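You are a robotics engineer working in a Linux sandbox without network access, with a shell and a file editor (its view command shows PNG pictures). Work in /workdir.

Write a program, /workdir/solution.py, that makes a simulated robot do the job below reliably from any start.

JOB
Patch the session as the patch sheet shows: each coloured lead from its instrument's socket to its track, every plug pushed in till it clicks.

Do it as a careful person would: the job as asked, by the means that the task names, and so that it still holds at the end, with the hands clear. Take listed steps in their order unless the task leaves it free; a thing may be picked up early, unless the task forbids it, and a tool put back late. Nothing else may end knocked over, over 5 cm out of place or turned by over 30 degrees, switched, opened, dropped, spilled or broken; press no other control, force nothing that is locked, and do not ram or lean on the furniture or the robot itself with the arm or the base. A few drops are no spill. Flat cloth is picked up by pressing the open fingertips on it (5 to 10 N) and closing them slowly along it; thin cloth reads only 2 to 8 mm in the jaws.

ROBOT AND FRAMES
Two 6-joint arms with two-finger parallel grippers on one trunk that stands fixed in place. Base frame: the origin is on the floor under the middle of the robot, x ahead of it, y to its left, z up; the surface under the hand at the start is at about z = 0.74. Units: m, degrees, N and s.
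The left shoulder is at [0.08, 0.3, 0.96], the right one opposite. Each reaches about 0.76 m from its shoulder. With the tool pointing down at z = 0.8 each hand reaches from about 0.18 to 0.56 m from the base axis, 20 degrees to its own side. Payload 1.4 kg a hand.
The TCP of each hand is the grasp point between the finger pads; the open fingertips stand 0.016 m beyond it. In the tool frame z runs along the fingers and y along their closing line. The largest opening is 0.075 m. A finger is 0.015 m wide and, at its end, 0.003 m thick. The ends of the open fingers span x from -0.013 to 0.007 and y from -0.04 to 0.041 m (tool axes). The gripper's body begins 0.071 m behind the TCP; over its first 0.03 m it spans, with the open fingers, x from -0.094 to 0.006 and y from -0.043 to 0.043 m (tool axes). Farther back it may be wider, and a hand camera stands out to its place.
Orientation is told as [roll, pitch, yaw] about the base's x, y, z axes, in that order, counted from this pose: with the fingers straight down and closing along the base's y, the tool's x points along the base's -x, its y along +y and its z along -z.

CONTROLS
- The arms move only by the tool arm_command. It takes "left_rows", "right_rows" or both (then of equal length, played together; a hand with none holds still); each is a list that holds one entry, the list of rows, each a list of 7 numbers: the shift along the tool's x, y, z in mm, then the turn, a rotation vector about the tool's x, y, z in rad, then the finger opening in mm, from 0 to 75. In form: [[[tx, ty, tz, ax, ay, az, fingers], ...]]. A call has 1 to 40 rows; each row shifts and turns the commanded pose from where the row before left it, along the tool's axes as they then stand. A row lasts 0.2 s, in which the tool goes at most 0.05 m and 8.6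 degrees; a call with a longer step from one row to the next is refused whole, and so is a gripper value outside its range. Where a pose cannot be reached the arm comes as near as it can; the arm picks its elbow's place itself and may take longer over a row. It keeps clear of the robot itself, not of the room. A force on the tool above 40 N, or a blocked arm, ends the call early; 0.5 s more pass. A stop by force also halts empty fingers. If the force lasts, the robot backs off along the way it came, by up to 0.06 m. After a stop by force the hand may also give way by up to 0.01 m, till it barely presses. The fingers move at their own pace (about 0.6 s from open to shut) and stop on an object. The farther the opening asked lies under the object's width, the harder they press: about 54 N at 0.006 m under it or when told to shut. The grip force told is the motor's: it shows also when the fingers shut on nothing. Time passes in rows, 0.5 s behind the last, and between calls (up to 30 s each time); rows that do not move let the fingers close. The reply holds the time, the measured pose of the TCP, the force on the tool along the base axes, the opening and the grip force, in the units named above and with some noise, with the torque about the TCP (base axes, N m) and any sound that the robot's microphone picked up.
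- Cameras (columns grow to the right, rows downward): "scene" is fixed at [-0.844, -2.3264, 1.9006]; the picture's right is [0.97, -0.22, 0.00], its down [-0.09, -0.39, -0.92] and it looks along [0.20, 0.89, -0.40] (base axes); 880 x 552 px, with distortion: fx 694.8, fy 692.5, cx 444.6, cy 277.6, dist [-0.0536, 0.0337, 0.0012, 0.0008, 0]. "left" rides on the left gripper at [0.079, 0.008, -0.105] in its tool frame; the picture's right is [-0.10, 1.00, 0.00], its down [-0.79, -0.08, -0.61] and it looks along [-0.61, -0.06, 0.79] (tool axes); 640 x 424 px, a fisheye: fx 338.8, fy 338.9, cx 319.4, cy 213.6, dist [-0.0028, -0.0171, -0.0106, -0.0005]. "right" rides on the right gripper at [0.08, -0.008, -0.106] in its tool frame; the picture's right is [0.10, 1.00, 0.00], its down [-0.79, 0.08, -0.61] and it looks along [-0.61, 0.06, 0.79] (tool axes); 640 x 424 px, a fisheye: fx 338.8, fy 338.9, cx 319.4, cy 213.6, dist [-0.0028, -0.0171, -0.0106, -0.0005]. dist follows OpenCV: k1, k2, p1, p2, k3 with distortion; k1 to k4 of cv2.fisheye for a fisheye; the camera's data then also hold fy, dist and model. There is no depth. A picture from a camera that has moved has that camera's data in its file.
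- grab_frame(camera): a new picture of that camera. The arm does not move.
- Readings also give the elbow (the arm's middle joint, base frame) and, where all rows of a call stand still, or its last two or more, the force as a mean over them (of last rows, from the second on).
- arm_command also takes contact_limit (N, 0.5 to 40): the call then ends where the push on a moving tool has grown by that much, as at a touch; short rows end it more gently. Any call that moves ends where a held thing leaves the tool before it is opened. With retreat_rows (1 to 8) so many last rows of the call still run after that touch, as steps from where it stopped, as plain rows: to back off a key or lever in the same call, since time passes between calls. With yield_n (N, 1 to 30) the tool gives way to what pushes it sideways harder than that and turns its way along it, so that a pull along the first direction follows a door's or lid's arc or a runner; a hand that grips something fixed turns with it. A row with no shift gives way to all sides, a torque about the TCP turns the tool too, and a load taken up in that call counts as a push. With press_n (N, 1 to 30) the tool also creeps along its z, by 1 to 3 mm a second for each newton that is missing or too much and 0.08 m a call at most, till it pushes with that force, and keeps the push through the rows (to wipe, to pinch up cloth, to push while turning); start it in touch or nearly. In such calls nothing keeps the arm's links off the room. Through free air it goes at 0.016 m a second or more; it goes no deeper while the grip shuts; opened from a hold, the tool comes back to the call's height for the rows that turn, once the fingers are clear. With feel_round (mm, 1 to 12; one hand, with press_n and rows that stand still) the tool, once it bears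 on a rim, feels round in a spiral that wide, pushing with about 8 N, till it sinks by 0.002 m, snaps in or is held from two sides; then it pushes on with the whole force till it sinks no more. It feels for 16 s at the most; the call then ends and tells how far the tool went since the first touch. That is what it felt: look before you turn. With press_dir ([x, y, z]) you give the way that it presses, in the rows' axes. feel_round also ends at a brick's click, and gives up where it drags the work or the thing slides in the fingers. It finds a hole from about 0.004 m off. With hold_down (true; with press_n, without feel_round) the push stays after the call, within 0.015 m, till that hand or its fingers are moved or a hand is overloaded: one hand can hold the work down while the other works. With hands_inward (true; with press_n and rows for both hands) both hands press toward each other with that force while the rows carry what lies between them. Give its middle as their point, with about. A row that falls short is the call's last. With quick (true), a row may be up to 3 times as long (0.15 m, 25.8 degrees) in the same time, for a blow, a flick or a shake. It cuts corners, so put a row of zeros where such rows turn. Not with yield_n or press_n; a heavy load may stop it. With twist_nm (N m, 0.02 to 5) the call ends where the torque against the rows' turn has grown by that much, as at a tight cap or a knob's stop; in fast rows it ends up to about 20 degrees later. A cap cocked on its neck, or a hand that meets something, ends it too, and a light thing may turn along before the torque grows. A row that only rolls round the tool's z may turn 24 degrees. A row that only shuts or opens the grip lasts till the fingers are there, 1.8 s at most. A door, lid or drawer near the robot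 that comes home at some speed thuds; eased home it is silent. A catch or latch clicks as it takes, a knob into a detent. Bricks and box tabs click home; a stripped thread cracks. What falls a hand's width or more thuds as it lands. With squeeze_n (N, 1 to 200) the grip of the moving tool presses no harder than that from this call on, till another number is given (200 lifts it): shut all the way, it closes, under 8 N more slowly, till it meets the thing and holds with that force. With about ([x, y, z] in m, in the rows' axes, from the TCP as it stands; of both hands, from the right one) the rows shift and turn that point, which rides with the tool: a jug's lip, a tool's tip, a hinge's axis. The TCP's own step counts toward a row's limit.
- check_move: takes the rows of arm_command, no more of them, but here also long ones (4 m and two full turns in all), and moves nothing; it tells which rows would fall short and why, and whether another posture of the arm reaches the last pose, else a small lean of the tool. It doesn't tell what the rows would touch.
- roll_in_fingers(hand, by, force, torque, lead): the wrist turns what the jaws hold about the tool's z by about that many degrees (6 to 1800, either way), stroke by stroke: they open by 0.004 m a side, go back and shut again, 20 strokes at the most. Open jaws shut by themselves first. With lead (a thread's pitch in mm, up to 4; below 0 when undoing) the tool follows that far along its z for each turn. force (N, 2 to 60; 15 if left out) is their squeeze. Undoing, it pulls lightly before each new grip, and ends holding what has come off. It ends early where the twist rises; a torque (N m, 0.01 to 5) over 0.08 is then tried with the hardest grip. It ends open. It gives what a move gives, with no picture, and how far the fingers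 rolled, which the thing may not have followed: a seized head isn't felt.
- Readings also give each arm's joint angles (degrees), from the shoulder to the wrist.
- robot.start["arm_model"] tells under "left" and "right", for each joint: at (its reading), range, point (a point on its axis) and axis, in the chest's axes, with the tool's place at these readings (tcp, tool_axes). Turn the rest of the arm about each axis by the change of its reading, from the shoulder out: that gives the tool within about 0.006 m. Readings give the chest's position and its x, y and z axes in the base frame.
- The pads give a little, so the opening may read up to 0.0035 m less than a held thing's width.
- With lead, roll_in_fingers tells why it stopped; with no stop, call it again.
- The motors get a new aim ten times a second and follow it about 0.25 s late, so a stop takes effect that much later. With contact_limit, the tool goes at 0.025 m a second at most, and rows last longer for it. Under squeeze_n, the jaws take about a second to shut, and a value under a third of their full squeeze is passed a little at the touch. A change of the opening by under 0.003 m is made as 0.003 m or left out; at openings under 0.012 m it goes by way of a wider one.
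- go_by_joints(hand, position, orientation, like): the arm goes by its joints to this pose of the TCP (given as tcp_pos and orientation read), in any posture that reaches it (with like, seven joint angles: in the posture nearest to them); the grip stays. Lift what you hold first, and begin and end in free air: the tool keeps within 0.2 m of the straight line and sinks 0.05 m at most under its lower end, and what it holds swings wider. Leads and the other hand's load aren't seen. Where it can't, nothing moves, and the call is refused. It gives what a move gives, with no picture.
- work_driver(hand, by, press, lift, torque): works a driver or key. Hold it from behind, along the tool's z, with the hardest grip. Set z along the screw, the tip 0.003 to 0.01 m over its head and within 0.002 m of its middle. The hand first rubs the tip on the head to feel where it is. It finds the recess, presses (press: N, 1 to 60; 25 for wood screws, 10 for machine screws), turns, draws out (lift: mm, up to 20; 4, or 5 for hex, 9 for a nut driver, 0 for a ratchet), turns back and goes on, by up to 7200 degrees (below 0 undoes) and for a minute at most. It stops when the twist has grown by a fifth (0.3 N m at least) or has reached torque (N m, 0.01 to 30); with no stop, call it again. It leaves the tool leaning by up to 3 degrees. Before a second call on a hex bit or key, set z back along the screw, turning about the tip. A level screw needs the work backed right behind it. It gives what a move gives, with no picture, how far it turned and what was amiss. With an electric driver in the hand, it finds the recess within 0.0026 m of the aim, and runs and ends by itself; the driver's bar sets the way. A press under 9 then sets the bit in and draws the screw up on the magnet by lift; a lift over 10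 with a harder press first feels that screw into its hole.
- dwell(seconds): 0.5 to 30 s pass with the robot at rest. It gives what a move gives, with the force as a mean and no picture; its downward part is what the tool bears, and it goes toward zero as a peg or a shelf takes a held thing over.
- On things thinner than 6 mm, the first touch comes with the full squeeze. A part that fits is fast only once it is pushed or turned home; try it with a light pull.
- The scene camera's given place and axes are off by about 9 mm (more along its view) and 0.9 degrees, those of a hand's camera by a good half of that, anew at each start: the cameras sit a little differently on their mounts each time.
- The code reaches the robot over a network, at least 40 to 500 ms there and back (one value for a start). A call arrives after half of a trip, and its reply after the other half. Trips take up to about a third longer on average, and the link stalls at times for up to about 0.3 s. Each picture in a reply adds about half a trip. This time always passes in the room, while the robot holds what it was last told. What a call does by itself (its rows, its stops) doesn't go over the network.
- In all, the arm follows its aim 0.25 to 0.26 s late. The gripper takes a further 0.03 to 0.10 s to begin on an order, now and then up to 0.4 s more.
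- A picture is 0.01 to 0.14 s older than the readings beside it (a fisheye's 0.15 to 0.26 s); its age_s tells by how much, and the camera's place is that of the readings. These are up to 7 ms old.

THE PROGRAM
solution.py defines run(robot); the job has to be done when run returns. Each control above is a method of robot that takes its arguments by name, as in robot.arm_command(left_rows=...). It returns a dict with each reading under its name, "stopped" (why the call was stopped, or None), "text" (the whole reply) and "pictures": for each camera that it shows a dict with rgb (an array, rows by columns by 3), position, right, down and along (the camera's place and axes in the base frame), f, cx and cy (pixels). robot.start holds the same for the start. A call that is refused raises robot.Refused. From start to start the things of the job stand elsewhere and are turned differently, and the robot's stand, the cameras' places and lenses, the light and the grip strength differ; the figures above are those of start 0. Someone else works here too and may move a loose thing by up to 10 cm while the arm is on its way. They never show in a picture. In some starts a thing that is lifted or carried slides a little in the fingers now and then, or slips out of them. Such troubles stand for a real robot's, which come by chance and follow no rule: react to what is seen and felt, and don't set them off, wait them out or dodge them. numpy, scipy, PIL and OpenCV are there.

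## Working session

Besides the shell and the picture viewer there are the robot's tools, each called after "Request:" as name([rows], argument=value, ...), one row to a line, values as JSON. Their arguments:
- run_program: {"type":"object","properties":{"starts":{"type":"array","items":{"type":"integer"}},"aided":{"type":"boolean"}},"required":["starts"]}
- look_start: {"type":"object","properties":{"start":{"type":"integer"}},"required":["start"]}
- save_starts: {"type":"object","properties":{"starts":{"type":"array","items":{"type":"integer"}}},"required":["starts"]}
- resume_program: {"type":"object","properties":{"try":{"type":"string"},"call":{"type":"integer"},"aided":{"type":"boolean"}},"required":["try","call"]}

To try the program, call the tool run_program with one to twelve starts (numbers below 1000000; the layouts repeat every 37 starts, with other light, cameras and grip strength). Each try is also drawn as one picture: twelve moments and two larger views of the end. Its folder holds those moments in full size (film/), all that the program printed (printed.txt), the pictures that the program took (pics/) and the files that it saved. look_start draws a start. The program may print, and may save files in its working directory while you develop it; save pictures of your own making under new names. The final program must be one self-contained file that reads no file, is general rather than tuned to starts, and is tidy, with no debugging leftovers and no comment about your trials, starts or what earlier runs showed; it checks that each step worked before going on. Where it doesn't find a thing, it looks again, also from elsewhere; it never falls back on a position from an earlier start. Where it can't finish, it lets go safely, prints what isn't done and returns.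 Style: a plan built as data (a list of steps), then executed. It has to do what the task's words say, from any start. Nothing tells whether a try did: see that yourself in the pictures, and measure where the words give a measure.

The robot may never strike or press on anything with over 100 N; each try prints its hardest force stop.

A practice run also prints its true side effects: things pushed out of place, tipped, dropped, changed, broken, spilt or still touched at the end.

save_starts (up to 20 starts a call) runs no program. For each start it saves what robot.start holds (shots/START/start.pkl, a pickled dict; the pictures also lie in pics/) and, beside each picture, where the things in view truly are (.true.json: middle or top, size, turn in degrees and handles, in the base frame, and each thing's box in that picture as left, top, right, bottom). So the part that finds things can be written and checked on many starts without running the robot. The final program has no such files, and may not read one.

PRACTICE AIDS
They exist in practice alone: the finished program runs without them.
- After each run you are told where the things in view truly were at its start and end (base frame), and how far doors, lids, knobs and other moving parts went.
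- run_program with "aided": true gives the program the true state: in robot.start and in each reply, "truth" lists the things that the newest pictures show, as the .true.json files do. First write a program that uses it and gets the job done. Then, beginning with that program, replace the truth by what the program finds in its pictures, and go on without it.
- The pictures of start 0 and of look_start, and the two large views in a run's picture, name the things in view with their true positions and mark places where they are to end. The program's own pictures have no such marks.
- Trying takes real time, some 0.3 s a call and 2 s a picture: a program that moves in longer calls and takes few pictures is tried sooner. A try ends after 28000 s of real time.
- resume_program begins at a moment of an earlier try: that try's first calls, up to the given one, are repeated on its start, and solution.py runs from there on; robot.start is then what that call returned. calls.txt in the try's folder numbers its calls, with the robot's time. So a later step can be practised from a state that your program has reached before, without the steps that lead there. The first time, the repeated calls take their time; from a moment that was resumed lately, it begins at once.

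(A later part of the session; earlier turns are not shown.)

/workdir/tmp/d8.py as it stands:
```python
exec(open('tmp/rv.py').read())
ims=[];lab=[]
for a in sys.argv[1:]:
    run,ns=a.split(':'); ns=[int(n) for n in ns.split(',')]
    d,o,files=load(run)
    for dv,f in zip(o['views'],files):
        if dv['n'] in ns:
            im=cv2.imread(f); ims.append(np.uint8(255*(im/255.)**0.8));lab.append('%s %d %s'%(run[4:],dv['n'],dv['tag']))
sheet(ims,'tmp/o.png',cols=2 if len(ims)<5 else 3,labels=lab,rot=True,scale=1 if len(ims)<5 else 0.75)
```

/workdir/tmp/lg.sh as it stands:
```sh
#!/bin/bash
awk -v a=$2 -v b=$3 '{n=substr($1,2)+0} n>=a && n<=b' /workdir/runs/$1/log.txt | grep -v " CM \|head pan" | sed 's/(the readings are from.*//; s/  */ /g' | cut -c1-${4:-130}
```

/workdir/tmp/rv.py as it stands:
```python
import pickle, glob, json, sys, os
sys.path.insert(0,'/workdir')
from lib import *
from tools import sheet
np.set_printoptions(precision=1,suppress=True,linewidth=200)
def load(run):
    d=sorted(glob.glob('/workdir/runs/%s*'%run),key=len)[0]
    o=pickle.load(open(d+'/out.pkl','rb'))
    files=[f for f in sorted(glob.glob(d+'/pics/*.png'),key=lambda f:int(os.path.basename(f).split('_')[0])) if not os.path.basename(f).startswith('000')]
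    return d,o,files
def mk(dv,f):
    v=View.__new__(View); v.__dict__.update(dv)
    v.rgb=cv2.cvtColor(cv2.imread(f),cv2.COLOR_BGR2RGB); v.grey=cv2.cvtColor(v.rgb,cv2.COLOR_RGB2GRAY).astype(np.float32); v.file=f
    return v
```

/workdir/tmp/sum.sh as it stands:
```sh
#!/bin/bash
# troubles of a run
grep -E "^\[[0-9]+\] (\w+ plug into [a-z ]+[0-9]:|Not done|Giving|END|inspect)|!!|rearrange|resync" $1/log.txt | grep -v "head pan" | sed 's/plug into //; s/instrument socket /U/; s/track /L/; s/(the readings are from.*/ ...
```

Request:
run_program(starts=[86,84,96,71,85,90,78,80,81,82,83,100])

```text
start 86: the program ran to its end; ended at 2192 s after 754 calls; force stops 3, the hardest at 47 N; side effects: none; picture: runs/026_start86/film.png
truly, at the start (base frame, m): red jack lead middle [0.278, 0.01, 0.751]; red jack plug middle [0.38, 0.032, 0.755], turned -90.0 degrees; red jack plug middle [0.38, -0.012, 0.755], turned -89.0 degrees; orange jack lead middle [0.298, -0.595, 0.751]; orange jack plug middle [0.4, -0.573, 0.755], turned -90.0 degrees; orange jack plug middle [0.4, -0.617, 0.755], turned -90.0 degrees; yellow jack lead middle [0.238, -0.14, 0.751]; yellow jack plug middle [0.34, -0.118, 0.755], turned -90.0 degrees; yellow jack plug middle [0.34, -0.162, 0.755], turned -90.0 degrees; green jack lead middle [0.238, -0.38, 0.751]; green jack plug middle [0.34, -0.358, 0.755], turned -90.0 degrees; green jack plug middle [0.34, -0.402, 0.755], turned -90.0 degrees; blue jack lead middle [0.277, 0.102, 0.751]; blue jack plug middle [0.379, 0.124, 0.755], turned -90.0 degrees; blue jack plug middle [0.379, 0.08, 0.755], turned -89.0 degrees; purple jack lead middle [0.298, -0.69, 0.751]
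truly, at the end (base frame, m): red jack lead middle [0.31, -0.165, 0.784]; red jack plug middle [0.404, -0.123, 0.824], turned -91.0 degrees; red jack plug middle [0.404, -0.198, 0.782], turned -90.0 degrees; orange jack lead middle [0.306, -0.16, 0.795]; orange jack plug middle [0.404, -0.173, 0.824], turned -91.0 degrees; orange jack plug middle [0.404, -0.148, 0.782], turned -90.0 degrees; yellow jack lead middle [0.306, -0.261, 0.794]; yellow jack plug middle [0.404, -0.273, 0.824], turned -91.0 degrees; yellow jack plug middle [0.403, -0.248, 0.782], turned -90.0 degrees; green jack lead middle [0.303, -0.361, 0.793]; green jack plug middle [0.403, -0.323, 0.824], turned -90.0 degrees; green jack plug middle [0.403, -0.398, 0.782], turned -90.0 degrees; blue jack lead middle [0.31, -0.339, 0.794]; blue jack plug middle [0.403, -0.373, 0.824], turned -91.0 degrees; blue jack plug middle [0.403, -0.298, 0.782], turned -90.0 degrees; purple jack lead middle [0.308, -0.451, 0.795]

start 84: the program ran to its end; ended at 1732 s after 715 calls; force stops 1, the hardest at 40 N; side effects: none; picture: runs/026_start84/film.png
truly, at the start (base frame, m): red jack lead middle [0.267, 0.204, 0.751]; red jack plug middle [0.367, 0.23, 0.755], turned -87.0 degrees; red jack plug middle [0.369, 0.187, 0.755], turned -87.0 degrees; orange jack lead middle [0.298, -0.396, 0.751]; orange jack plug middle [0.4, -0.373, 0.755], turned -90.0 degrees; orange jack plug middle [0.4, -0.417, 0.755], turned -90.0 degrees; yellow jack lead middle [0.238, 0.059, 0.751]; yellow jack plug middle [0.34, 0.082, 0.755], turned -90.0 degrees; yellow jack plug middle [0.34, 0.038, 0.755], turned -90.0 degrees; green jack lead middle [0.238, -0.18, 0.751]; green jack plug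 middle [0.34, -0.158, 0.755], turned -90.0 degrees; green jack plug middle [0.34, -0.202, 0.755], turned -90.0 degrees; blue jack lead middle [0.262, 0.296, 0.751]; blue jack plug middle [0.363, 0.322, 0.755], turned -87.0 degrees; blue jack plug middle [0.365, 0.278, 0.755], turned -87.0 degrees; purple jack lead middle [0.298, -0.491, 0.751]
truly, at the end (base frame, m): red jack lead middle [0.302, 0.043, 0.79]; red jack plug middle [0.402, 0.077, 0.824], turned -90.0 degrees; red jack plug middle [0.401, 0.002, 0.782], turned -90.0 degrees; orange jack lead middle [0.303, 0.04, 0.794]; orange jack plug middle [0.401, 0.027, 0.824], turned -91.0 degrees; orange jack plug middle [0.402, 0.052, 0.782], turned -90.0 degrees; yellow jack lead middle [0.303, -0.061, 0.794]; yellow jack plug middle [0.402, -0.073, 0.824], turned -91.0 degrees; yellow jack plug middle [0.402, -0.048, 0.782], turned -90.0 degrees; green jack lead middle [0.302, -0.161, 0.793]; green jack plug middle [0.402, -0.123, 0.824], turned -90.0 degrees; green jack plug middle [0.401, -0.198, 0.782], turned -90.0 degrees; blue jack lead middle [0.308, -0.139, 0.793]; blue jack plug middle [0.401, -0.173, 0.824], turned -91.0 degrees; blue jack plug middle [0.402, -0.098, 0.782], turned -90.0 degrees; purple jack lead middle [0.306, -0.257, 0.795]

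start 96: the program ran to its end; ended at 1932 s after 701 calls; force stops 0; side effects: none; picture: runs/026_start96/film.png
truly, at the start (base frame, m): red jack lead middle [0.284, 0.059, 0.751]; red jack plug middle [0.387, 0.076, 0.755], turned -92.0 degrees; red jack plug middle [0.385, 0.033, 0.755], turned -92.0 degrees; orange jack lead middle [0.298, -0.545, 0.751]; orange jack plug middle [0.4, -0.523, 0.755], turned -90.0 degrees; orange jack plug middle [0.4, -0.567, 0.755], turned -90.0 degrees; yellow jack lead middle [0.238, -0.09, 0.751]; yellow jack plug middle [0.34, -0.068, 0.755], turned -90.0 degrees; yellow jack plug middle [0.34, -0.112, 0.755], turned -90.0 degrees; green jack lead middle [0.238, -0.33, 0.751]; green jack plug middle [0.34, -0.308, 0.755], turned -90.0 degrees; green jack plug middle [0.34, -0.352, 0.755], turned -90.0 degrees; blue jack lead middle [0.287, 0.151, 0.751]; blue jack plug middle [0.39, 0.168, 0.755], turned -92.0 degrees; blue jack plug middle [0.389, 0.124, 0.755], turned -92.0 degrees; purple jack lead middle [0.298, -0.64, 0.751]
truly, at the end (base frame, m): red jack lead middle [0.301, -0.107, 0.788]; red jack plug middle [0.4, -0.073, 0.824], turned -90.0 degrees; red jack plug middle [0.4, -0.148, 0.782], turned -90.0 degrees; orange jack lead middle [0.301, -0.109, 0.795]; orange jack plug middle [0.4, -0.123, 0.824], turned -91.0 degrees; orange jack plug middle [0.399, -0.098, 0.782], turned -90.0 degrees; yellow jack lead middle [0.301, -0.21, 0.794]; yellow jack plug middle [0.4, -0.223, 0.824], turned -91.0 degrees; yellow jack plug middle [0.4, -0.198, 0.782], turned -90.0 degrees; green jack lead middle [0.298, -0.311, 0.793]; green jack plug middle [0.398, -0.273, 0.824],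 turned -90.0 degrees; green jack plug middle [0.398, -0.348, 0.782], turned -90.0 degrees; blue jack lead middle [0.305, -0.288, 0.795]; blue jack plug middle [0.399, -0.323, 0.824], turned -91.0 degrees; blue jack plug middle [0.398, -0.248, 0.782], turned -90.0 degrees; purple jack lead middle [0.304, -0.399, 0.797]

start 71: the program ran to its end; ended at 1783 s after 673 calls; force stops 0; side effects: none; picture: runs/026_start71/film.png
truly, at the start (base frame, m): red jack lead middle [0.39, 0.018, 0.751]; red jack plug middle [0.494, 0.031, 0.755], turned -95.0 degrees; red jack plug middle [0.49, -0.013, 0.755], turned -95.0 degrees; orange jack lead middle [0.398, -0.596, 0.751]; orange jack plug middle [0.5, -0.573, 0.755], turned -90.0 degrees; orange jack plug middle [0.5, -0.617, 0.755], turned -90.0 degrees; yellow jack lead middle [0.338, -0.141, 0.751]; yellow jack plug middle [0.44, -0.118, 0.755], turned -90.0 degrees; yellow jack plug middle [0.44, -0.162, 0.755], turned -90.0 degrees; green jack lead middle [0.338, -0.38, 0.751]; green jack plug middle [0.44, -0.358, 0.755], turned -90.0 degrees; green jack plug middle [0.44, -0.402, 0.755], turned -90.0 degrees; blue jack lead middle [0.399, 0.11, 0.751]; blue jack plug middle [0.502, 0.122, 0.755], turned -95.0 degrees; blue jack plug middle [0.498, 0.078, 0.755], turned -95.0 degrees; purple jack lead middle [0.398, -0.691, 0.751]
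truly, at the end (base frame, m): red jack lead middle [0.405, -0.158, 0.791]; red jack plug middle [0.504, -0.123, 0.824], turned -90.0 degrees; red jack plug middle [0.503, -0.198, 0.782], turned -90.0 degrees; orange jack lead middle [0.407, -0.158, 0.793]; orange jack plug middle [0.503, -0.173, 0.824], turned -91.0 degrees; orange jack plug middle [0.504, -0.148, 0.782], turned -90.0 degrees; yellow jack lead middle [0.405, -0.26, 0.794]; yellow jack plug middle [0.503, -0.273, 0.824], turned -91.0 degrees; yellow jack plug middle [0.503, -0.248, 0.782], turned -90.0 degrees; green jack lead middle [0.403, -0.362, 0.793]; green jack plug middle [0.502, -0.323, 0.824], turned -90.0 degrees; green jack plug middle [0.503, -0.398, 0.782], turned -90.0 degrees; blue jack lead middle [0.41, -0.338, 0.795]; blue jack plug middle [0.503, -0.373, 0.824], turned -91.0 degrees; blue jack plug middle [0.504, -0.298, 0.782], turned -90.0 degrees; purple jack lead middle [0.409, -0.457, 0.795]

start 85: the program ran to its end; ended at 1591 s after 629 calls; force stops 0; side effects: none; picture: runs/026_start85/film.png
truly, at the start (base frame, m): red jack lead middle [0.343, 0.204, 0.751]; red jack plug middle [0.446, 0.222, 0.755], turned -92.0 degrees; red jack plug middle [0.444, 0.178, 0.755], turned -92.0 degrees; orange jack lead middle [0.348, -0.396, 0.751]; orange jack plug middle [0.45, -0.373, 0.755], turned -90.0 degrees; orange jack plug middle [0.45, -0.417, 0.755], turned -90.0 degrees; yellow jack lead middle [0.288, 0.059, 0.751]; yellow jack plug middle [0.39, 0.082, 0.755], turned -90.0 degrees; yellow jack plug middle [0.39, 0.038, 0.755], turned -90.0 degrees; green jack lead middle [0.288, -0.18, 0.751]; green jack plug middle [0.39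, -0.158, 0.755], turned -90.0 degrees; green jack plug middle [0.39, -0.202, 0.755], turned -90.0 degrees; blue jack lead middle [0.346, 0.296, 0.751]; blue jack plug middle [0.449, 0.314, 0.755], turned -92.0 degrees; blue jack plug middle [0.447, 0.27, 0.755], turned -92.0 degrees; purple jack lead middle [0.348, -0.491, 0.751]
truly, at the end (base frame, m): red jack lead middle [0.353, 0.042, 0.787]; red jack plug middle [0.451, 0.077, 0.824], turned -90.0 degrees; red jack plug middle [0.451, 0.002, 0.782], turned -90.0 degrees; orange jack lead middle [0.353, 0.04, 0.794]; orange jack plug middle [0.451, 0.027, 0.824], turned -91.0 degrees; orange jack plug middle [0.451, 0.052, 0.782], turned -90.0 degrees; yellow jack lead middle [0.353, -0.061, 0.794]; yellow jack plug middle [0.451, -0.073, 0.824], turned -91.0 degrees; yellow jack plug middle [0.451, -0.048, 0.782], turned -90.0 degrees; green jack lead middle [0.351, -0.161, 0.794]; green jack plug middle [0.451, -0.123, 0.824], turned -90.0 degrees; green jack plug middle [0.45, -0.198, 0.782], turned -90.0 degrees; blue jack lead middle [0.357, -0.138, 0.792]; blue jack plug middle [0.45, -0.173, 0.824], turned -91.0 degrees; blue jack plug middle [0.451, -0.098, 0.782], turned -90.0 degrees; purple jack lead middle [0.356, -0.258, 0.794]

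start 90: the program ran to its end; ended at 1713 s after 635 calls; force stops 0; side effects: none; picture: runs/026_start90/film.png
truly, at the start (base frame, m): red jack lead middle [0.321, 0.168, 0.751]; red jack plug middle [0.424, 0.179, 0.755], turned -96.0 degrees; red jack plug middle [0.42, 0.135, 0.755], turned -96.0 degrees; orange jack lead middle [0.348, -0.446, 0.751]; orange jack plug middle [0.45, -0.423, 0.755], turned -90.0 degrees; orange jack plug middle [0.45, -0.467, 0.755], turned -90.0 degrees; yellow jack lead middle [0.288, 0.009, 0.751]; yellow jack plug middle [0.39, 0.032, 0.755], turned -90.0 degrees; yellow jack plug middle [0.39, -0.012, 0.755], turned -90.0 degrees; green jack lead middle [0.288, -0.23, 0.751]; green jack plug middle [0.39, -0.208, 0.755], turned -90.0 degrees; green jack plug middle [0.39, -0.252, 0.755], turned -90.0 degrees; blue jack lead middle [0.33, 0.259, 0.751]; blue jack plug middle [0.434, 0.27, 0.755], turned -96.0 degrees; blue jack plug middle [0.429, 0.226, 0.755], turned -96.0 degrees; purple jack lead middle [0.348, -0.541, 0.751]
truly, at the end (base frame, m): red jack lead middle [0.353, -0.007, 0.791]; red jack plug middle [0.453, 0.027, 0.824], turned -90.0 degrees; red jack plug middle [0.452, -0.048, 0.782], turned -90.0 degrees; orange jack lead middle [0.354, -0.01, 0.795]; orange jack plug middle [0.453, -0.023, 0.824], turned -91.0 degrees; orange jack plug middle [0.452, 0.001, 0.782], turned -90.0 degrees; yellow jack lead middle [0.354, -0.111, 0.794]; yellow jack plug middle [0.453, -0.123, 0.824], turned -90.0 degrees; yellow jack plug middle [0.452, -0.099, 0.782], turned -90.0 degrees; green jack lead middle [0.352, -0.212, 0.794]; green jack plug middle [0.453, -0.173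, 0.824], turned -90.0 degrees; green jack plug middle [0.451, -0.248, 0.782], turned -90.0 degrees; blue jack lead middle [0.359, -0.189, 0.793]; blue jack plug middle [0.453, -0.223, 0.824], turned -91.0 degrees; blue jack plug middle [0.452, -0.149, 0.782], turned -90.0 degrees; purple jack lead middle [0.358, -0.308, 0.795]

start 78: the program ran to its end; ended at 1718 s after 664 calls; force stops 1, the hardest at 40 N; side effects: none; picture: runs/026_start78/film.png
truly, at the start (base frame, m): red jack lead middle [0.376, 0.161, 0.751]; red jack plug middle [0.479, 0.178, 0.755], turned -93.0 degrees; red jack plug middle [0.477, 0.134, 0.755], turned -92.0 degrees; orange jack lead middle [0.398, -0.446, 0.751]; orange jack plug middle [0.5, -0.423, 0.755], turned -90.0 degrees; orange jack plug middle [0.5, -0.467, 0.755], turned -90.0 degrees; yellow jack lead middle [0.338, 0.009, 0.751]; yellow jack plug middle [0.44, 0.032, 0.755], turned -90.0 degrees; yellow jack plug middle [0.44, -0.012, 0.755], turned -90.0 degrees; green jack lead middle [0.338, -0.23, 0.751]; green jack plug middle [0.44, -0.208, 0.755], turned -90.0 degrees; green jack plug middle [0.44, -0.252, 0.755], turned -90.0 degrees; blue jack lead middle [0.38, 0.253, 0.751]; blue jack plug middle [0.483, 0.27, 0.755], turned -93.0 degrees; blue jack plug middle [0.481, 0.226, 0.755], turned -92.0 degrees; purple jack lead middle [0.398, -0.541, 0.751]
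truly, at the end (base frame, m): red jack lead middle [0.404, -0.007, 0.79]; red jack plug middle [0.503, 0.027, 0.824], turned -90.0 degrees; red jack plug middle [0.503, -0.048, 0.782], turned -90.0 degrees; orange jack lead middle [0.404, -0.01, 0.795]; orange jack plug middle [0.503, -0.023, 0.824], turned -91.0 degrees; orange jack plug middle [0.503, 0.001, 0.782], turned -90.0 degrees; yellow jack lead middle [0.404, -0.111, 0.794]; yellow jack plug middle [0.502, -0.123, 0.824], turned -91.0 degrees; yellow jack plug middle [0.503, -0.099, 0.782], turned -90.0 degrees; green jack lead middle [0.402, -0.211, 0.794]; green jack plug middle [0.502, -0.173, 0.824], turned -90.0 degrees; green jack plug middle [0.502, -0.248, 0.782], turned -90.0 degrees; blue jack lead middle [0.408, -0.188, 0.794]; blue jack plug middle [0.502, -0.223, 0.824], turned -91.0 degrees; blue jack plug middle [0.502, -0.149, 0.782], turned -90.0 degrees; purple jack lead middle [0.407, -0.3, 0.797]

start 80: the program ran to its end; ended at 1712 s after 650 calls; force stops 0; side effects: none; picture: runs/026_start80/film.png
truly, at the start (base frame, m): red jack lead middle [0.376, 0.117, 0.751]; red jack plug middle [0.479, 0.134, 0.755], turned -93.0 degrees; red jack plug middle [0.477, 0.09, 0.755], turned -93.0 degrees; orange jack lead middle [0.398, -0.495, 0.751]; orange jack plug middle [0.5, -0.473, 0.755], turned -90.0 degrees; orange jack plug middle [0.5, -0.517, 0.755], turned -90.0 degrees; yellow jack lead middle [0.338, -0.04, 0.751]; yellow jack plug middle [0.44, -0.018, 0.755], turned -90.0 degrees; yellow jack plug middle [0.44, -0.062, 0.755], turned -90.0 degrees; green jack lead middle [0.338, -0.28, 0.751]; green jack plug middle [0.44, -0.258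, 0.755], turned -90.0 degrees; green jack plug middle [0.44, -0.302, 0.755], turned -90.0 degrees; blue jack lead middle [0.381, 0.209, 0.751]; blue jack plug middle [0.484, 0.226, 0.755], turned -93.0 degrees; blue jack plug middle [0.481, 0.182, 0.755], turned -93.0 degrees; purple jack lead middle [0.398, -0.59, 0.751]
truly, at the end (base frame, m): red jack lead middle [0.403, -0.057, 0.791]; red jack plug middle [0.503, -0.023, 0.824], turned -90.0 degrees; red jack plug middle [0.502, -0.098, 0.782], turned -90.0 degrees; orange jack lead middle [0.404, -0.06, 0.794]; orange jack plug middle [0.501, -0.073, 0.824], turned -91.0 degrees; orange jack plug middle [0.502, -0.048, 0.782], turned -90.0 degrees; yellow jack lead middle [0.403, -0.161, 0.794]; yellow jack plug middle [0.502, -0.173, 0.824], turned -91.0 degrees; yellow jack plug middle [0.501, -0.148, 0.782], turned -90.0 degrees; green jack lead middle [0.401, -0.261, 0.793]; green jack plug middle [0.502, -0.223, 0.824], turned -90.0 degrees; green jack plug middle [0.5, -0.298, 0.782], turned -90.0 degrees; blue jack lead middle [0.409, -0.239, 0.793]; blue jack plug middle [0.501, -0.273, 0.824], turned -91.0 degrees; blue jack plug middle [0.502, -0.198, 0.782], turned -90.0 degrees; purple jack lead middle [0.407, -0.356, 0.795]

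start 81: the program ran to its end; ended at 1578 s after 621 calls; force stops 0; side effects: none; picture: runs/026_start81/film.png
truly, at the start (base frame, m): red jack lead middle [0.398, 0.096, 0.751]; red jack plug middle [0.5, 0.118, 0.755], turned -90.0 degrees; red jack plug middle [0.5, 0.074, 0.755], turned -90.0 degrees; orange jack lead middle [0.398, -0.495, 0.751]; orange jack plug middle [0.5, -0.473, 0.755], turned -90.0 degrees; orange jack plug middle [0.5, -0.517, 0.755], turned -90.0 degrees; yellow jack lead middle [0.338, -0.04, 0.751]; yellow jack plug middle [0.44, -0.018, 0.755], turned -90.0 degrees; yellow jack plug middle [0.44, -0.062, 0.755], turned -90.0 degrees; green jack lead middle [0.338, -0.28, 0.751]; green jack plug middle [0.44, -0.258, 0.755], turned -90.0 degrees; green jack plug middle [0.44, -0.302, 0.755], turned -90.0 degrees; blue jack lead middle [0.398, 0.188, 0.751]; blue jack plug middle [0.5, 0.21, 0.755], turned -90.0 degrees; blue jack plug middle [0.5, 0.166, 0.755], turned -90.0 degrees; purple jack lead middle [0.398, -0.59, 0.751]
truly, at the end (base frame, m): red jack lead middle [0.402, -0.057, 0.791]; red jack plug middle [0.501, -0.023, 0.824], turned -90.0 degrees; red jack plug middle [0.501, -0.098, 0.782], turned -90.0 degrees; orange jack lead middle [0.403, -0.059, 0.794]; orange jack plug middle [0.5, -0.073, 0.824], turned -91.0 degrees; orange jack plug middle [0.501, -0.048, 0.782], turned -90.0 degrees; yellow jack lead middle [0.402, -0.161, 0.793]; yellow jack plug middle [0.5, -0.173, 0.824], turned -91.0 degrees; yellow jack plug middle [0.501, -0.148, 0.782], turned -90.0 degrees; green jack lead middle [0.4, -0.261, 0.793]; green jack plug middle [0.501, -0.223, 0.824], turned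 -90.0 degrees; green jack plug middle [0.499, -0.298, 0.782], turned -90.0 degrees; blue jack lead middle [0.408, -0.239, 0.794]; blue jack plug middle [0.501, -0.273, 0.824], turned -91.0 degrees; blue jack plug middle [0.501, -0.198, 0.782], turned -90.0 degrees; purple jack lead middle [0.406, -0.358, 0.794]

start 82: the program ran to its end; ended at 1627 s after 654 calls; force stops 0; side effects: none; picture: runs/026_start82/film.png
truly, at the start (base frame, m): red jack lead middle [0.383, 0.099, 0.751]; red jack plug middle [0.485, 0.121, 0.755], turned -90.0 degrees; red jack plug middle [0.485, 0.077, 0.755], turned -90.0 degrees; orange jack lead middle [0.398, -0.495, 0.751]; orange jack plug middle [0.5, -0.473, 0.755], turned -90.0 degrees; orange jack plug middle [0.5, -0.517, 0.755], turned -90.0 degrees; yellow jack lead middle [0.338, -0.04, 0.751]; yellow jack plug middle [0.44, -0.018, 0.755], turned -90.0 degrees; yellow jack plug middle [0.44, -0.062, 0.755], turned -90.0 degrees; green jack lead middle [0.338, -0.28, 0.751]; green jack plug middle [0.44, -0.258, 0.755], turned -90.0 degrees; green jack plug middle [0.44, -0.302, 0.755], turned -90.0 degrees; blue jack lead middle [0.383, 0.192, 0.751]; blue jack plug middle [0.485, 0.213, 0.755], turned -90.0 degrees; blue jack plug middle [0.485, 0.169, 0.755], turned -90.0 degrees; purple jack lead middle [0.398, -0.59, 0.751]
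truly, at the end (base frame, m): red jack lead middle [0.403, -0.058, 0.791]; red jack plug middle [0.502, -0.023, 0.824], turned -90.0 degrees; red jack plug middle [0.503, -0.098, 0.782], turned -90.0 degrees; orange jack lead middle [0.405, -0.059, 0.795]; orange jack plug middle [0.503, -0.073, 0.824], turned -91.0 degrees; orange jack plug middle [0.503, -0.048, 0.782], turned -90.0 degrees; yellow jack lead middle [0.403, -0.16, 0.793]; yellow jack plug middle [0.501, -0.173, 0.824], turned -91.0 degrees; yellow jack plug middle [0.502, -0.148, 0.782], turned -90.0 degrees; green jack lead middle [0.402, -0.26, 0.793]; green jack plug middle [0.502, -0.223, 0.824], turned -90.0 degrees; green jack plug middle [0.501, -0.298, 0.782], turned -90.0 degrees; blue jack lead middle [0.408, -0.238, 0.792]; blue jack plug middle [0.501, -0.273, 0.824], turned -91.0 degrees; blue jack plug middle [0.502, -0.198, 0.782], turned -90.0 degrees; purple jack lead middle [0.407, -0.354, 0.796]

start 83: the program ran to its end; ended at 1716 s after 623 calls; force stops 0; side effects: none; picture: runs/026_start83/film.png
truly, at the start (base frame, m): red jack lead middle [0.398, 0.121, 0.751]; red jack plug middle [0.5, 0.144, 0.755], turned -89.0 degrees; red jack plug middle [0.5, 0.1, 0.755], turned -89.0 degrees; orange jack lead middle [0.398, -0.496, 0.751]; orange jack plug middle [0.5, -0.473, 0.755], turned -90.0 degrees; orange jack plug middle [0.5, -0.517, 0.755], turned -90.0 degrees; yellow jack lead middle [0.338, -0.041, 0.751]; yellow jack plug middle [0.44, -0.018, 0.755], turned -90.0 degrees; yellow jack plug middle [0.44, -0.062, 0.755], turned -90.0 degrees; green jack lead middle [0.338, -0.28, 0.751]; green jack plug middle [0.44, -0.258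, 0.755], turned -90.0 degrees; green jack plug middle [0.44, -0.302, 0.755], turned -90.0 degrees; blue jack lead middle [0.397, 0.213, 0.751]; blue jack plug middle [0.498, 0.236, 0.755], turned -89.0 degrees; blue jack plug middle [0.499, 0.192, 0.755], turned -89.0 degrees; purple jack lead middle [0.398, -0.591, 0.751]
truly, at the end (base frame, m): red jack lead middle [0.402, -0.057, 0.791]; red jack plug middle [0.502, -0.023, 0.824], turned -90.0 degrees; red jack plug middle [0.502, -0.098, 0.782], turned -90.0 degrees; orange jack lead middle [0.403, -0.06, 0.794]; orange jack plug middle [0.501, -0.073, 0.824], turned -91.0 degrees; orange jack plug middle [0.501, -0.048, 0.782], turned -90.0 degrees; yellow jack lead middle [0.403, -0.161, 0.794]; yellow jack plug middle [0.501, -0.173, 0.824], turned -91.0 degrees; yellow jack plug middle [0.501, -0.148, 0.782], turned -90.0 degrees; green jack lead middle [0.401, -0.261, 0.793]; green jack plug middle [0.501, -0.223, 0.824], turned -90.0 degrees; green jack plug middle [0.5, -0.298, 0.782], turned -90.0 degrees; blue jack lead middle [0.407, -0.239, 0.793]; blue jack plug middle [0.499, -0.273, 0.824], turned -91.0 degrees; blue jack plug middle [0.501, -0.198, 0.782], turned -90.0 degrees; purple jack lead middle [0.407, -0.354, 0.794]

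start 100: the program ran to its end; ended at 2061 s after 795 calls; force stops 0; side effects: none; picture: runs/026_start100/film.png
truly, at the start (base frame, m): red jack lead middle [0.246, 0.066, 0.751]; red jack plug middle [0.349, 0.086, 0.755], turned -91.0 degrees; red jack plug middle [0.348, 0.042, 0.755], turned -91.0 degrees; orange jack lead middle [0.298, -0.545, 0.751]; orange jack plug middle [0.4, -0.523, 0.755], turned -90.0 degrees; orange jack plug middle [0.4, -0.567, 0.755], turned -90.0 degrees; yellow jack lead middle [0.238, -0.09, 0.751]; yellow jack plug middle [0.34, -0.068, 0.755], turned -90.0 degrees; yellow jack plug middle [0.34, -0.112, 0.755], turned -90.0 degrees; green jack lead middle [0.238, -0.33, 0.751]; green jack plug middle [0.34, -0.308, 0.755], turned -90.0 degrees; green jack plug middle [0.34, -0.352, 0.755], turned -90.0 degrees; blue jack lead middle [0.248, 0.158, 0.751]; blue jack plug middle [0.35, 0.178, 0.755], turned -91.0 degrees; blue jack plug middle [0.349, 0.134, 0.755], turned -91.0 degrees; purple jack lead middle [0.298, -0.64, 0.751]
truly, at the end (base frame, m): red jack lead middle [0.302, -0.106, 0.791]; red jack plug middle [0.402, -0.073, 0.824], turned -90.0 degrees; red jack plug middle [0.401, -0.148, 0.782], turned -90.0 degrees; orange jack lead middle [0.304, -0.11, 0.793]; orange jack plug middle [0.402, -0.123, 0.824], turned -91.0 degrees; orange jack plug middle [0.402, -0.098, 0.782], turned -90.0 degrees; yellow jack lead middle [0.303, -0.211, 0.794]; yellow jack plug middle [0.401, -0.223, 0.824], turned -91.0 degrees; yellow jack plug middle [0.401, -0.198, 0.782], turned -90.0 degrees; green jack lead middle [0.301, -0.31, 0.792]; green jack plug middle [0.401, -0.273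, 0.824], turned -90.0 degrees; green jack plug middle [0.399, -0.348, 0.782], turned -90.0 degrees; blue jack lead middle [0.307, -0.287, 0.791]; blue jack plug middle [0.401, -0.323, 0.824], turned -91.0 degrees; blue jack plug middle [0.4, -0.248, 0.782], turned -90.0 degrees; purple jack lead middle [0.306, -0.405, 0.795]
```

```bash
cd /workdir; for r in runs/026_*; do echo == $r; tmp/sum.sh $r 150 | grep -v "rearrange"; grep -E "raised|held_back" $r/log.txt | cut -c1-100; done
```

```text
== runs/026_start100
[465] red U1: the free hand cannot hold the bay
[794] inspect []
[794] END calls 794 pics 122 bay (6, 0, 0) seated 14
== runs/026_start71
[672] inspect []
[672] END calls 672 pics 104 bay (9, 0, 0) seated 14
== runs/026_start78
[442] orange U2: the fingers did not close on the plug's barrel
[505]     !! stopped in row 2 (right hand): force at 40 N 
[663] inspect []
[663] END calls 663 pics 110 bay (7, -1, 0) seated 14
== runs/026_start80
[447] orange U2: the fingers did not close on the plug's barrel
[649] inspect []
[649] END calls 649 pics 109 bay (7, 0, 0) seated 14
== runs/026_start81
[620] inspect []
[620] END calls 620 pics 102 bay (6, 0, 0) seated 14
== runs/026_start82
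[434] orange U2: the plug has slid in the fingers
[653] inspect []
[653] END calls 653 pics 110 bay (7, 0, 0) seated 14
== runs/026_start83
[622] inspect []
[622] END calls 622 pics 102 bay (6, 0, 0) seated 14
== runs/026_start84
[159]     !! stopped in row 2 (left hand): force at 40 N 
[161] blue L4: the fingers did not close on the plug's barrel
[714] inspect []
[714] END calls 714 pics 109 bay (6, 0, 0) seated 14
== runs/026_start85
[628] inspect []
[628] END calls 628 pics 102 bay (5, -1, 0) seated 14
== runs/026_start86
[294]     !! stopped in row 3 (right hand): force at 40 N 
[365] red U1: the left arm does not reach that far
[387] red U1: the free hand cannot hold the bay
[494]     !! stopped in row 7 (right hand): force at 40 N 
[494] orange U2: the right arm stopped: stopped in row 7 (right hand): force at 40 N 
[511]     !! stopped in row 2 (right hand): force at 47 N 
[513] orange U2: the fingers did not close on the plug's barrel
[514]     resync right [ 10.1  -2.1 -18.9  37.8  17.7  19. ]
[532]     !! stopped in row 1 (left hand): the held thing left the tool; the commanded pose is now the measured one
[535] orange U2: the fingers did not close on the plug's barrel
[753] inspect []
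[753] END calls 753 pics 129 bay (9, -1, 0) seated 14
== runs/026_start90
[634] inspect []
[634] END calls 634 pics 102 bay (8, 0, 0) seated 14
== runs/026_start96
[289] yellow U4: the left arm does not reach that far
[700] inspect []
[700] END calls 700 pics 113 bay (4, -1, 0) seated 14
```

```bash
cd /workdir && ls runs/026_start86 runs/026_start86/film; cat runs/026_start86/printed.txt | head; tail -3 runs/026_start86/calls.txt | cut -c1-200; cp solution.py solution_v24_dev.py
```

```text
runs/026_start86:
calls.txt
film
film.png
log.txt
out.pkl
pics
printed.txt
solution.py

runs/026_start86/film:
00_0s.png
01_60s.png
02_115s.png
03_191s.png
04_310s.png
05_498s.png
06_769s.png
07_948s.png
08_1173s.png
09_1453s.png
10_1787s.png
11_2192s.png
752 2188.3 s arm_command
753 2188.7 s grab_frame
754 2191.5 s arm_command
```

View /workdir/runs/026_start86/film.png

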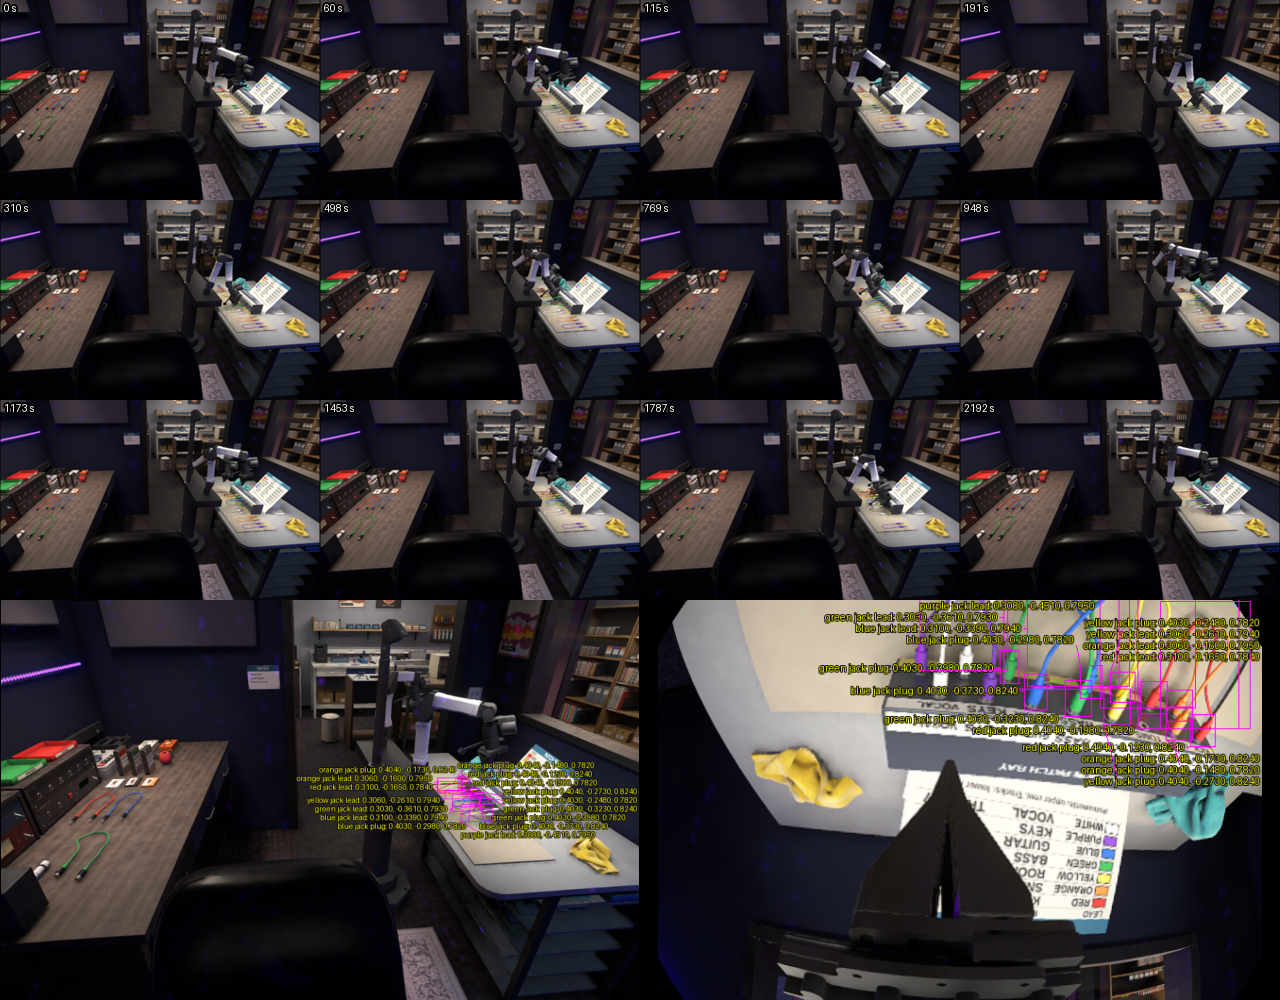

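```bash
cd /workdir && tmp/lg.sh 026_start78 428 460 140 | grep -v "^\[[0-9]*\] bay"; echo; tmp/lg.sh 026_start80 434 465 140| grep -v "^\[[0-9]*\] bay"; echo;  tmp/lg.sh 026_start78 498 508 140; echo; tmp/lg.sh 026_start84 148 175 140
```

```text
[428] found orange 1 [(-83, 227, 15)] [0.75]
[428] orange plug into instrument socket 2 left 40 0 -0.017 opening 34 lane None (-83, 227, 15)
[433] examine 0.78 [ 0. -2.8 -0.5] free 0.78 [ 0.1 -2.8 -0.7] [15.3 -2.5]
[434] settle left [ 0.2 -0.3 -1.1] [-0.2 -0.3 0. ]
[435] lower 4.2 [ 1.2 -0.5 -1.6] [-0. -1. 0.]
[436] lower 2.8 [ 1.8 -0. -1.1] [0. 0. 2.]
[437] lower 1.4 [ 1.6 -0.7 -0.5] [-2. -1. 5.]
[438] lower 0.0 [ 2.1 -1. 0.5] [-2. -0. 6.]
[439] shut 0.0076 9.8 [-1. -0. 6.] 1131.0
[440] shut 0.0068 58.6 [-1. -2. 3.] 1132.3
[440] picked 0.0068 [ 2.7 0.9 -1.6]
[442] orange plug into instrument socket 2: the fingers did not close on the plug's barrel
[447] depth_in orange 1 True 0.01 28.1
[449] depth_in orange 1 True 0.01 27.4
[451] found orange 1 [(-61, 230, 17)] [0.7]
[451] orange plug into instrument socket 2 left 40 0 -0.017 opening 34 lane None (-61, 230, 17)
[456] examine 0.76 [-2.8 -2.1 0.4] free 0.77 [-2.6 -2. 0.1] [17.2 -2.7]
[457] settle left [ 0.8 0.6 -2. ] [-0.1 -0.2 0.1]
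[458] settle left [-0.1 -0.5 1. ] [-0.1 -0.2 -0.1]
[459] lower 4.2 [-0.4 0.4 0.7] [-1. 0. 0.]
[460] lower 2.8 [-1. -0.6 -0.3] [-1. 0. -1.]

[438] examine 0.74 [ 0.1 -2.8 -1.4] free 0.77 [ 0.8 -2.7 -2.4] [16.6 -4. ]
[439] settle left [-0.5 0.2 -2. ] [-0.2 -0.2 0.2]
[440] lower 4.2 [ 0.7 -0.1 -0.5] [-0. 1. 0.]
[441] lower 2.8 [ 0.7 0. -1.1] [ 0. 1. -1.]
[442] lower 1.4 [ 1.3 -0.7 -0. ] [ 0. -0. 0.]
[443] lower 0.0 [ 2.6 -1.9 1.4] [ 0. -1. 3.]
[444] shut 0.0077 8.6 [-1. -1. 3.] 1176.9
[445] shut 0.0072 51.1 [-1. -1. 4.] 1178.1
[445] picked 0.0072 [ 1.9 0.6 -1.2]
[447] orange plug into instrument socket 2: the fingers did not close on the plug's barrel
[452] depth_in orange 1 True 0.01 19.3
[454] depth_in orange 1 True 0.01 27.8
[456] found orange 1 [(-65, 230, 21)] [0.83]
[456] orange plug into instrument socket 2 left 40 0 -0.017 opening 34 lane None (-65, 230, 21)
[461] examine 0.66 [-1.4 -0.8 -0.9] free 0.71 [-0.7 -0.8 -2.3] [21.9 -4.1]
[462] settle left [ 0.7 -0.2 -0.3] [-0.2 -0.2 0.2]
[463] lower 4.2 [ 0.7 1. -1.1] [ 0. -0. 1.]
[464] lower 2.8 [ 0.6 1.1 -1.3] [-0. 0. 0.]
[465] lower 1.4 [ 0.6 -0.3 -0.1] [-1. 1. 0.]

[498] settle right [ 0.8 -1.1 1.9] [ 0.1 -0.1 0.1]
[499] settle right [0.8 0.7 0. ] [ 0.1 -0.1 -0.1]
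[500] lower 4.2 [-0.3 1.3 -0.2] [-1. -1. -0.]
[501] lower 2.8 [-0.6 0.9 -0.1] [ 0. 0. -0.]
[502] lower 1.4 [ 0.4 -0.1 0.5] [-3. 0. 6.]
[503] lower 0.0 [2.4 0.3 2. ] [-2. -0. 6.]
[504] shut 0.0137 7.0 [-2. 0. 5.] 1296.1
[505] !! stopped in row 2 (right hand): the force on the tool passed its limit at 40 N 
[505] shut 0.0129 59.3 [ 1. 0. -0.] 1297.1
[505] picked 0.0129 [ 4.5 -0.1 -1.5]
[507] slide [-3. 0.3 1.7] 3.54 3.54
[508] bay True [ 5.2 -0.2 0.2] [-0.2 0.2 -0.3] 16
[508] slide [-3. 0.3 1.7] 3.4 3.4
[508] holder left -0.02 50 0 0.042

[149] found blue 1 [(-49, 390, 3), (-52, 434, 2)] [0.62, 0.6]
[149] blue plug into track 4 left 40 -12 -0.007 opening 34 lane 0.05749999999999998 (-49, 390, 3)
[151] examine 0.58 [-0.7 -1.1 -0.5] free 0.59 [ 0.3 -1.2 -1.2] [ 2.9 -2.8]
[152] settle left [-0.4 1.8 -0.1] [-0.1 -0. 0. ]
[153] lower 4.2 [0.5 1.1 1. ] [ 1. -0. -0.]
[154] lower 2.8 [-1.7 1.2 -0.5] [0. 0. 0.]
[155] lower 1.4 [-0.9 1.3 1.3] [-1. -0. 1.]
[156] lower 0.0 [-2.2 2.2 0.2] [-15. -0. 23.]
[157] shut 0.0319 5.0 [-12. 0. 21.] 365.1
[158] shut 0.0319 5.6 [-12. 0. 21.] 366.3
[159] !! stopped in row 2 (left hand): the force on the tool passed its limit at 40 N 
[159] shut 0.0224 0.0 [ 1. 0. -1.] 367.1
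[159] picked 0.0224 [-0.2 -3.2 0.3]
[161] blue plug into track 4: the fingers did not close on the plug's barrel
[166] depth_in blue 11 True 0.0 22.0
[168] depth_in blue 11 True 0.0 22.0
[171] found blue 1 [(-52, 434, 2), (-47, 393, 4)] [0.61, 0.55]
[171] blue plug into track 4 left 40 -12 -0.007 opening 34 lane 0.05749999999999998 (-47, 393, 4)
[173] examine 0.6 [-0.5 -1. -0.5] free 0.61 [-0.2 -1.1 -0.7] [ 4.3 -3.5]
[174] settle left [ 0.9 -0.8 -1.1] [-0. 0.4 -0.1]
[175] lower 4.2 [-0.9 -0.2 -0.5] [1. 0. 1.]
```

```bash
cd /workdir && python3 tmp/d8.py 026_start78:432,433,451 026_start80:438,456 026_start82:430,431,432,433,434,435; tmp/lg.sh 026_start82 418 436 140| grep -v "^\[[0-9]*\] bay"
```

```text
[419] found orange 1 [(-85, 231, 20)] [0.8]
[419] orange plug into instrument socket 2 left 40 0 -0.017 opening 34 lane None (-85, 231, 20)
[424] examine 0.62 [-0.3 -2. -2.1] free 0.64 [ 0.3 -2. -2.6] [20.2 -3.6]
[425] settle left [ 0.8 -0.4 -1.1] [ 0. -0.2 0. ]
[426] lower 4.2 [ 0.7 -0.9 0.2] [ 0. 1. -1.]
[427] lower 2.8 [ 1.1 -0.4 0.2] [-0. 1. 0.]
[428] lower 1.4 [ 1.5 -0.1 0.6] [-0. 0. 0.]
[429] lower 0.0 [ 1.7 -0.4 1.8] [ 0. -1. 0.]
[430] shut 0.0137 4.8 [-1. 0. 3.] 1070.8
[431] shut 0.0129 51.2 [-0. -0. 2.] 1072.0
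[431] picked 0.0129 [ 2.1 0.2 -0.9]
[433] slide [ 6. -0.3 -0.3] 3.22 2.62
[434] slide [ 9. -0.5 -0.8] 3.23 2.6
[434] orange plug into instrument socket 2: the plug has slid in the fingers
[436] lower 7.0 [ 0.3 -0.8 -0.8] [-1. 1. 0.]
```

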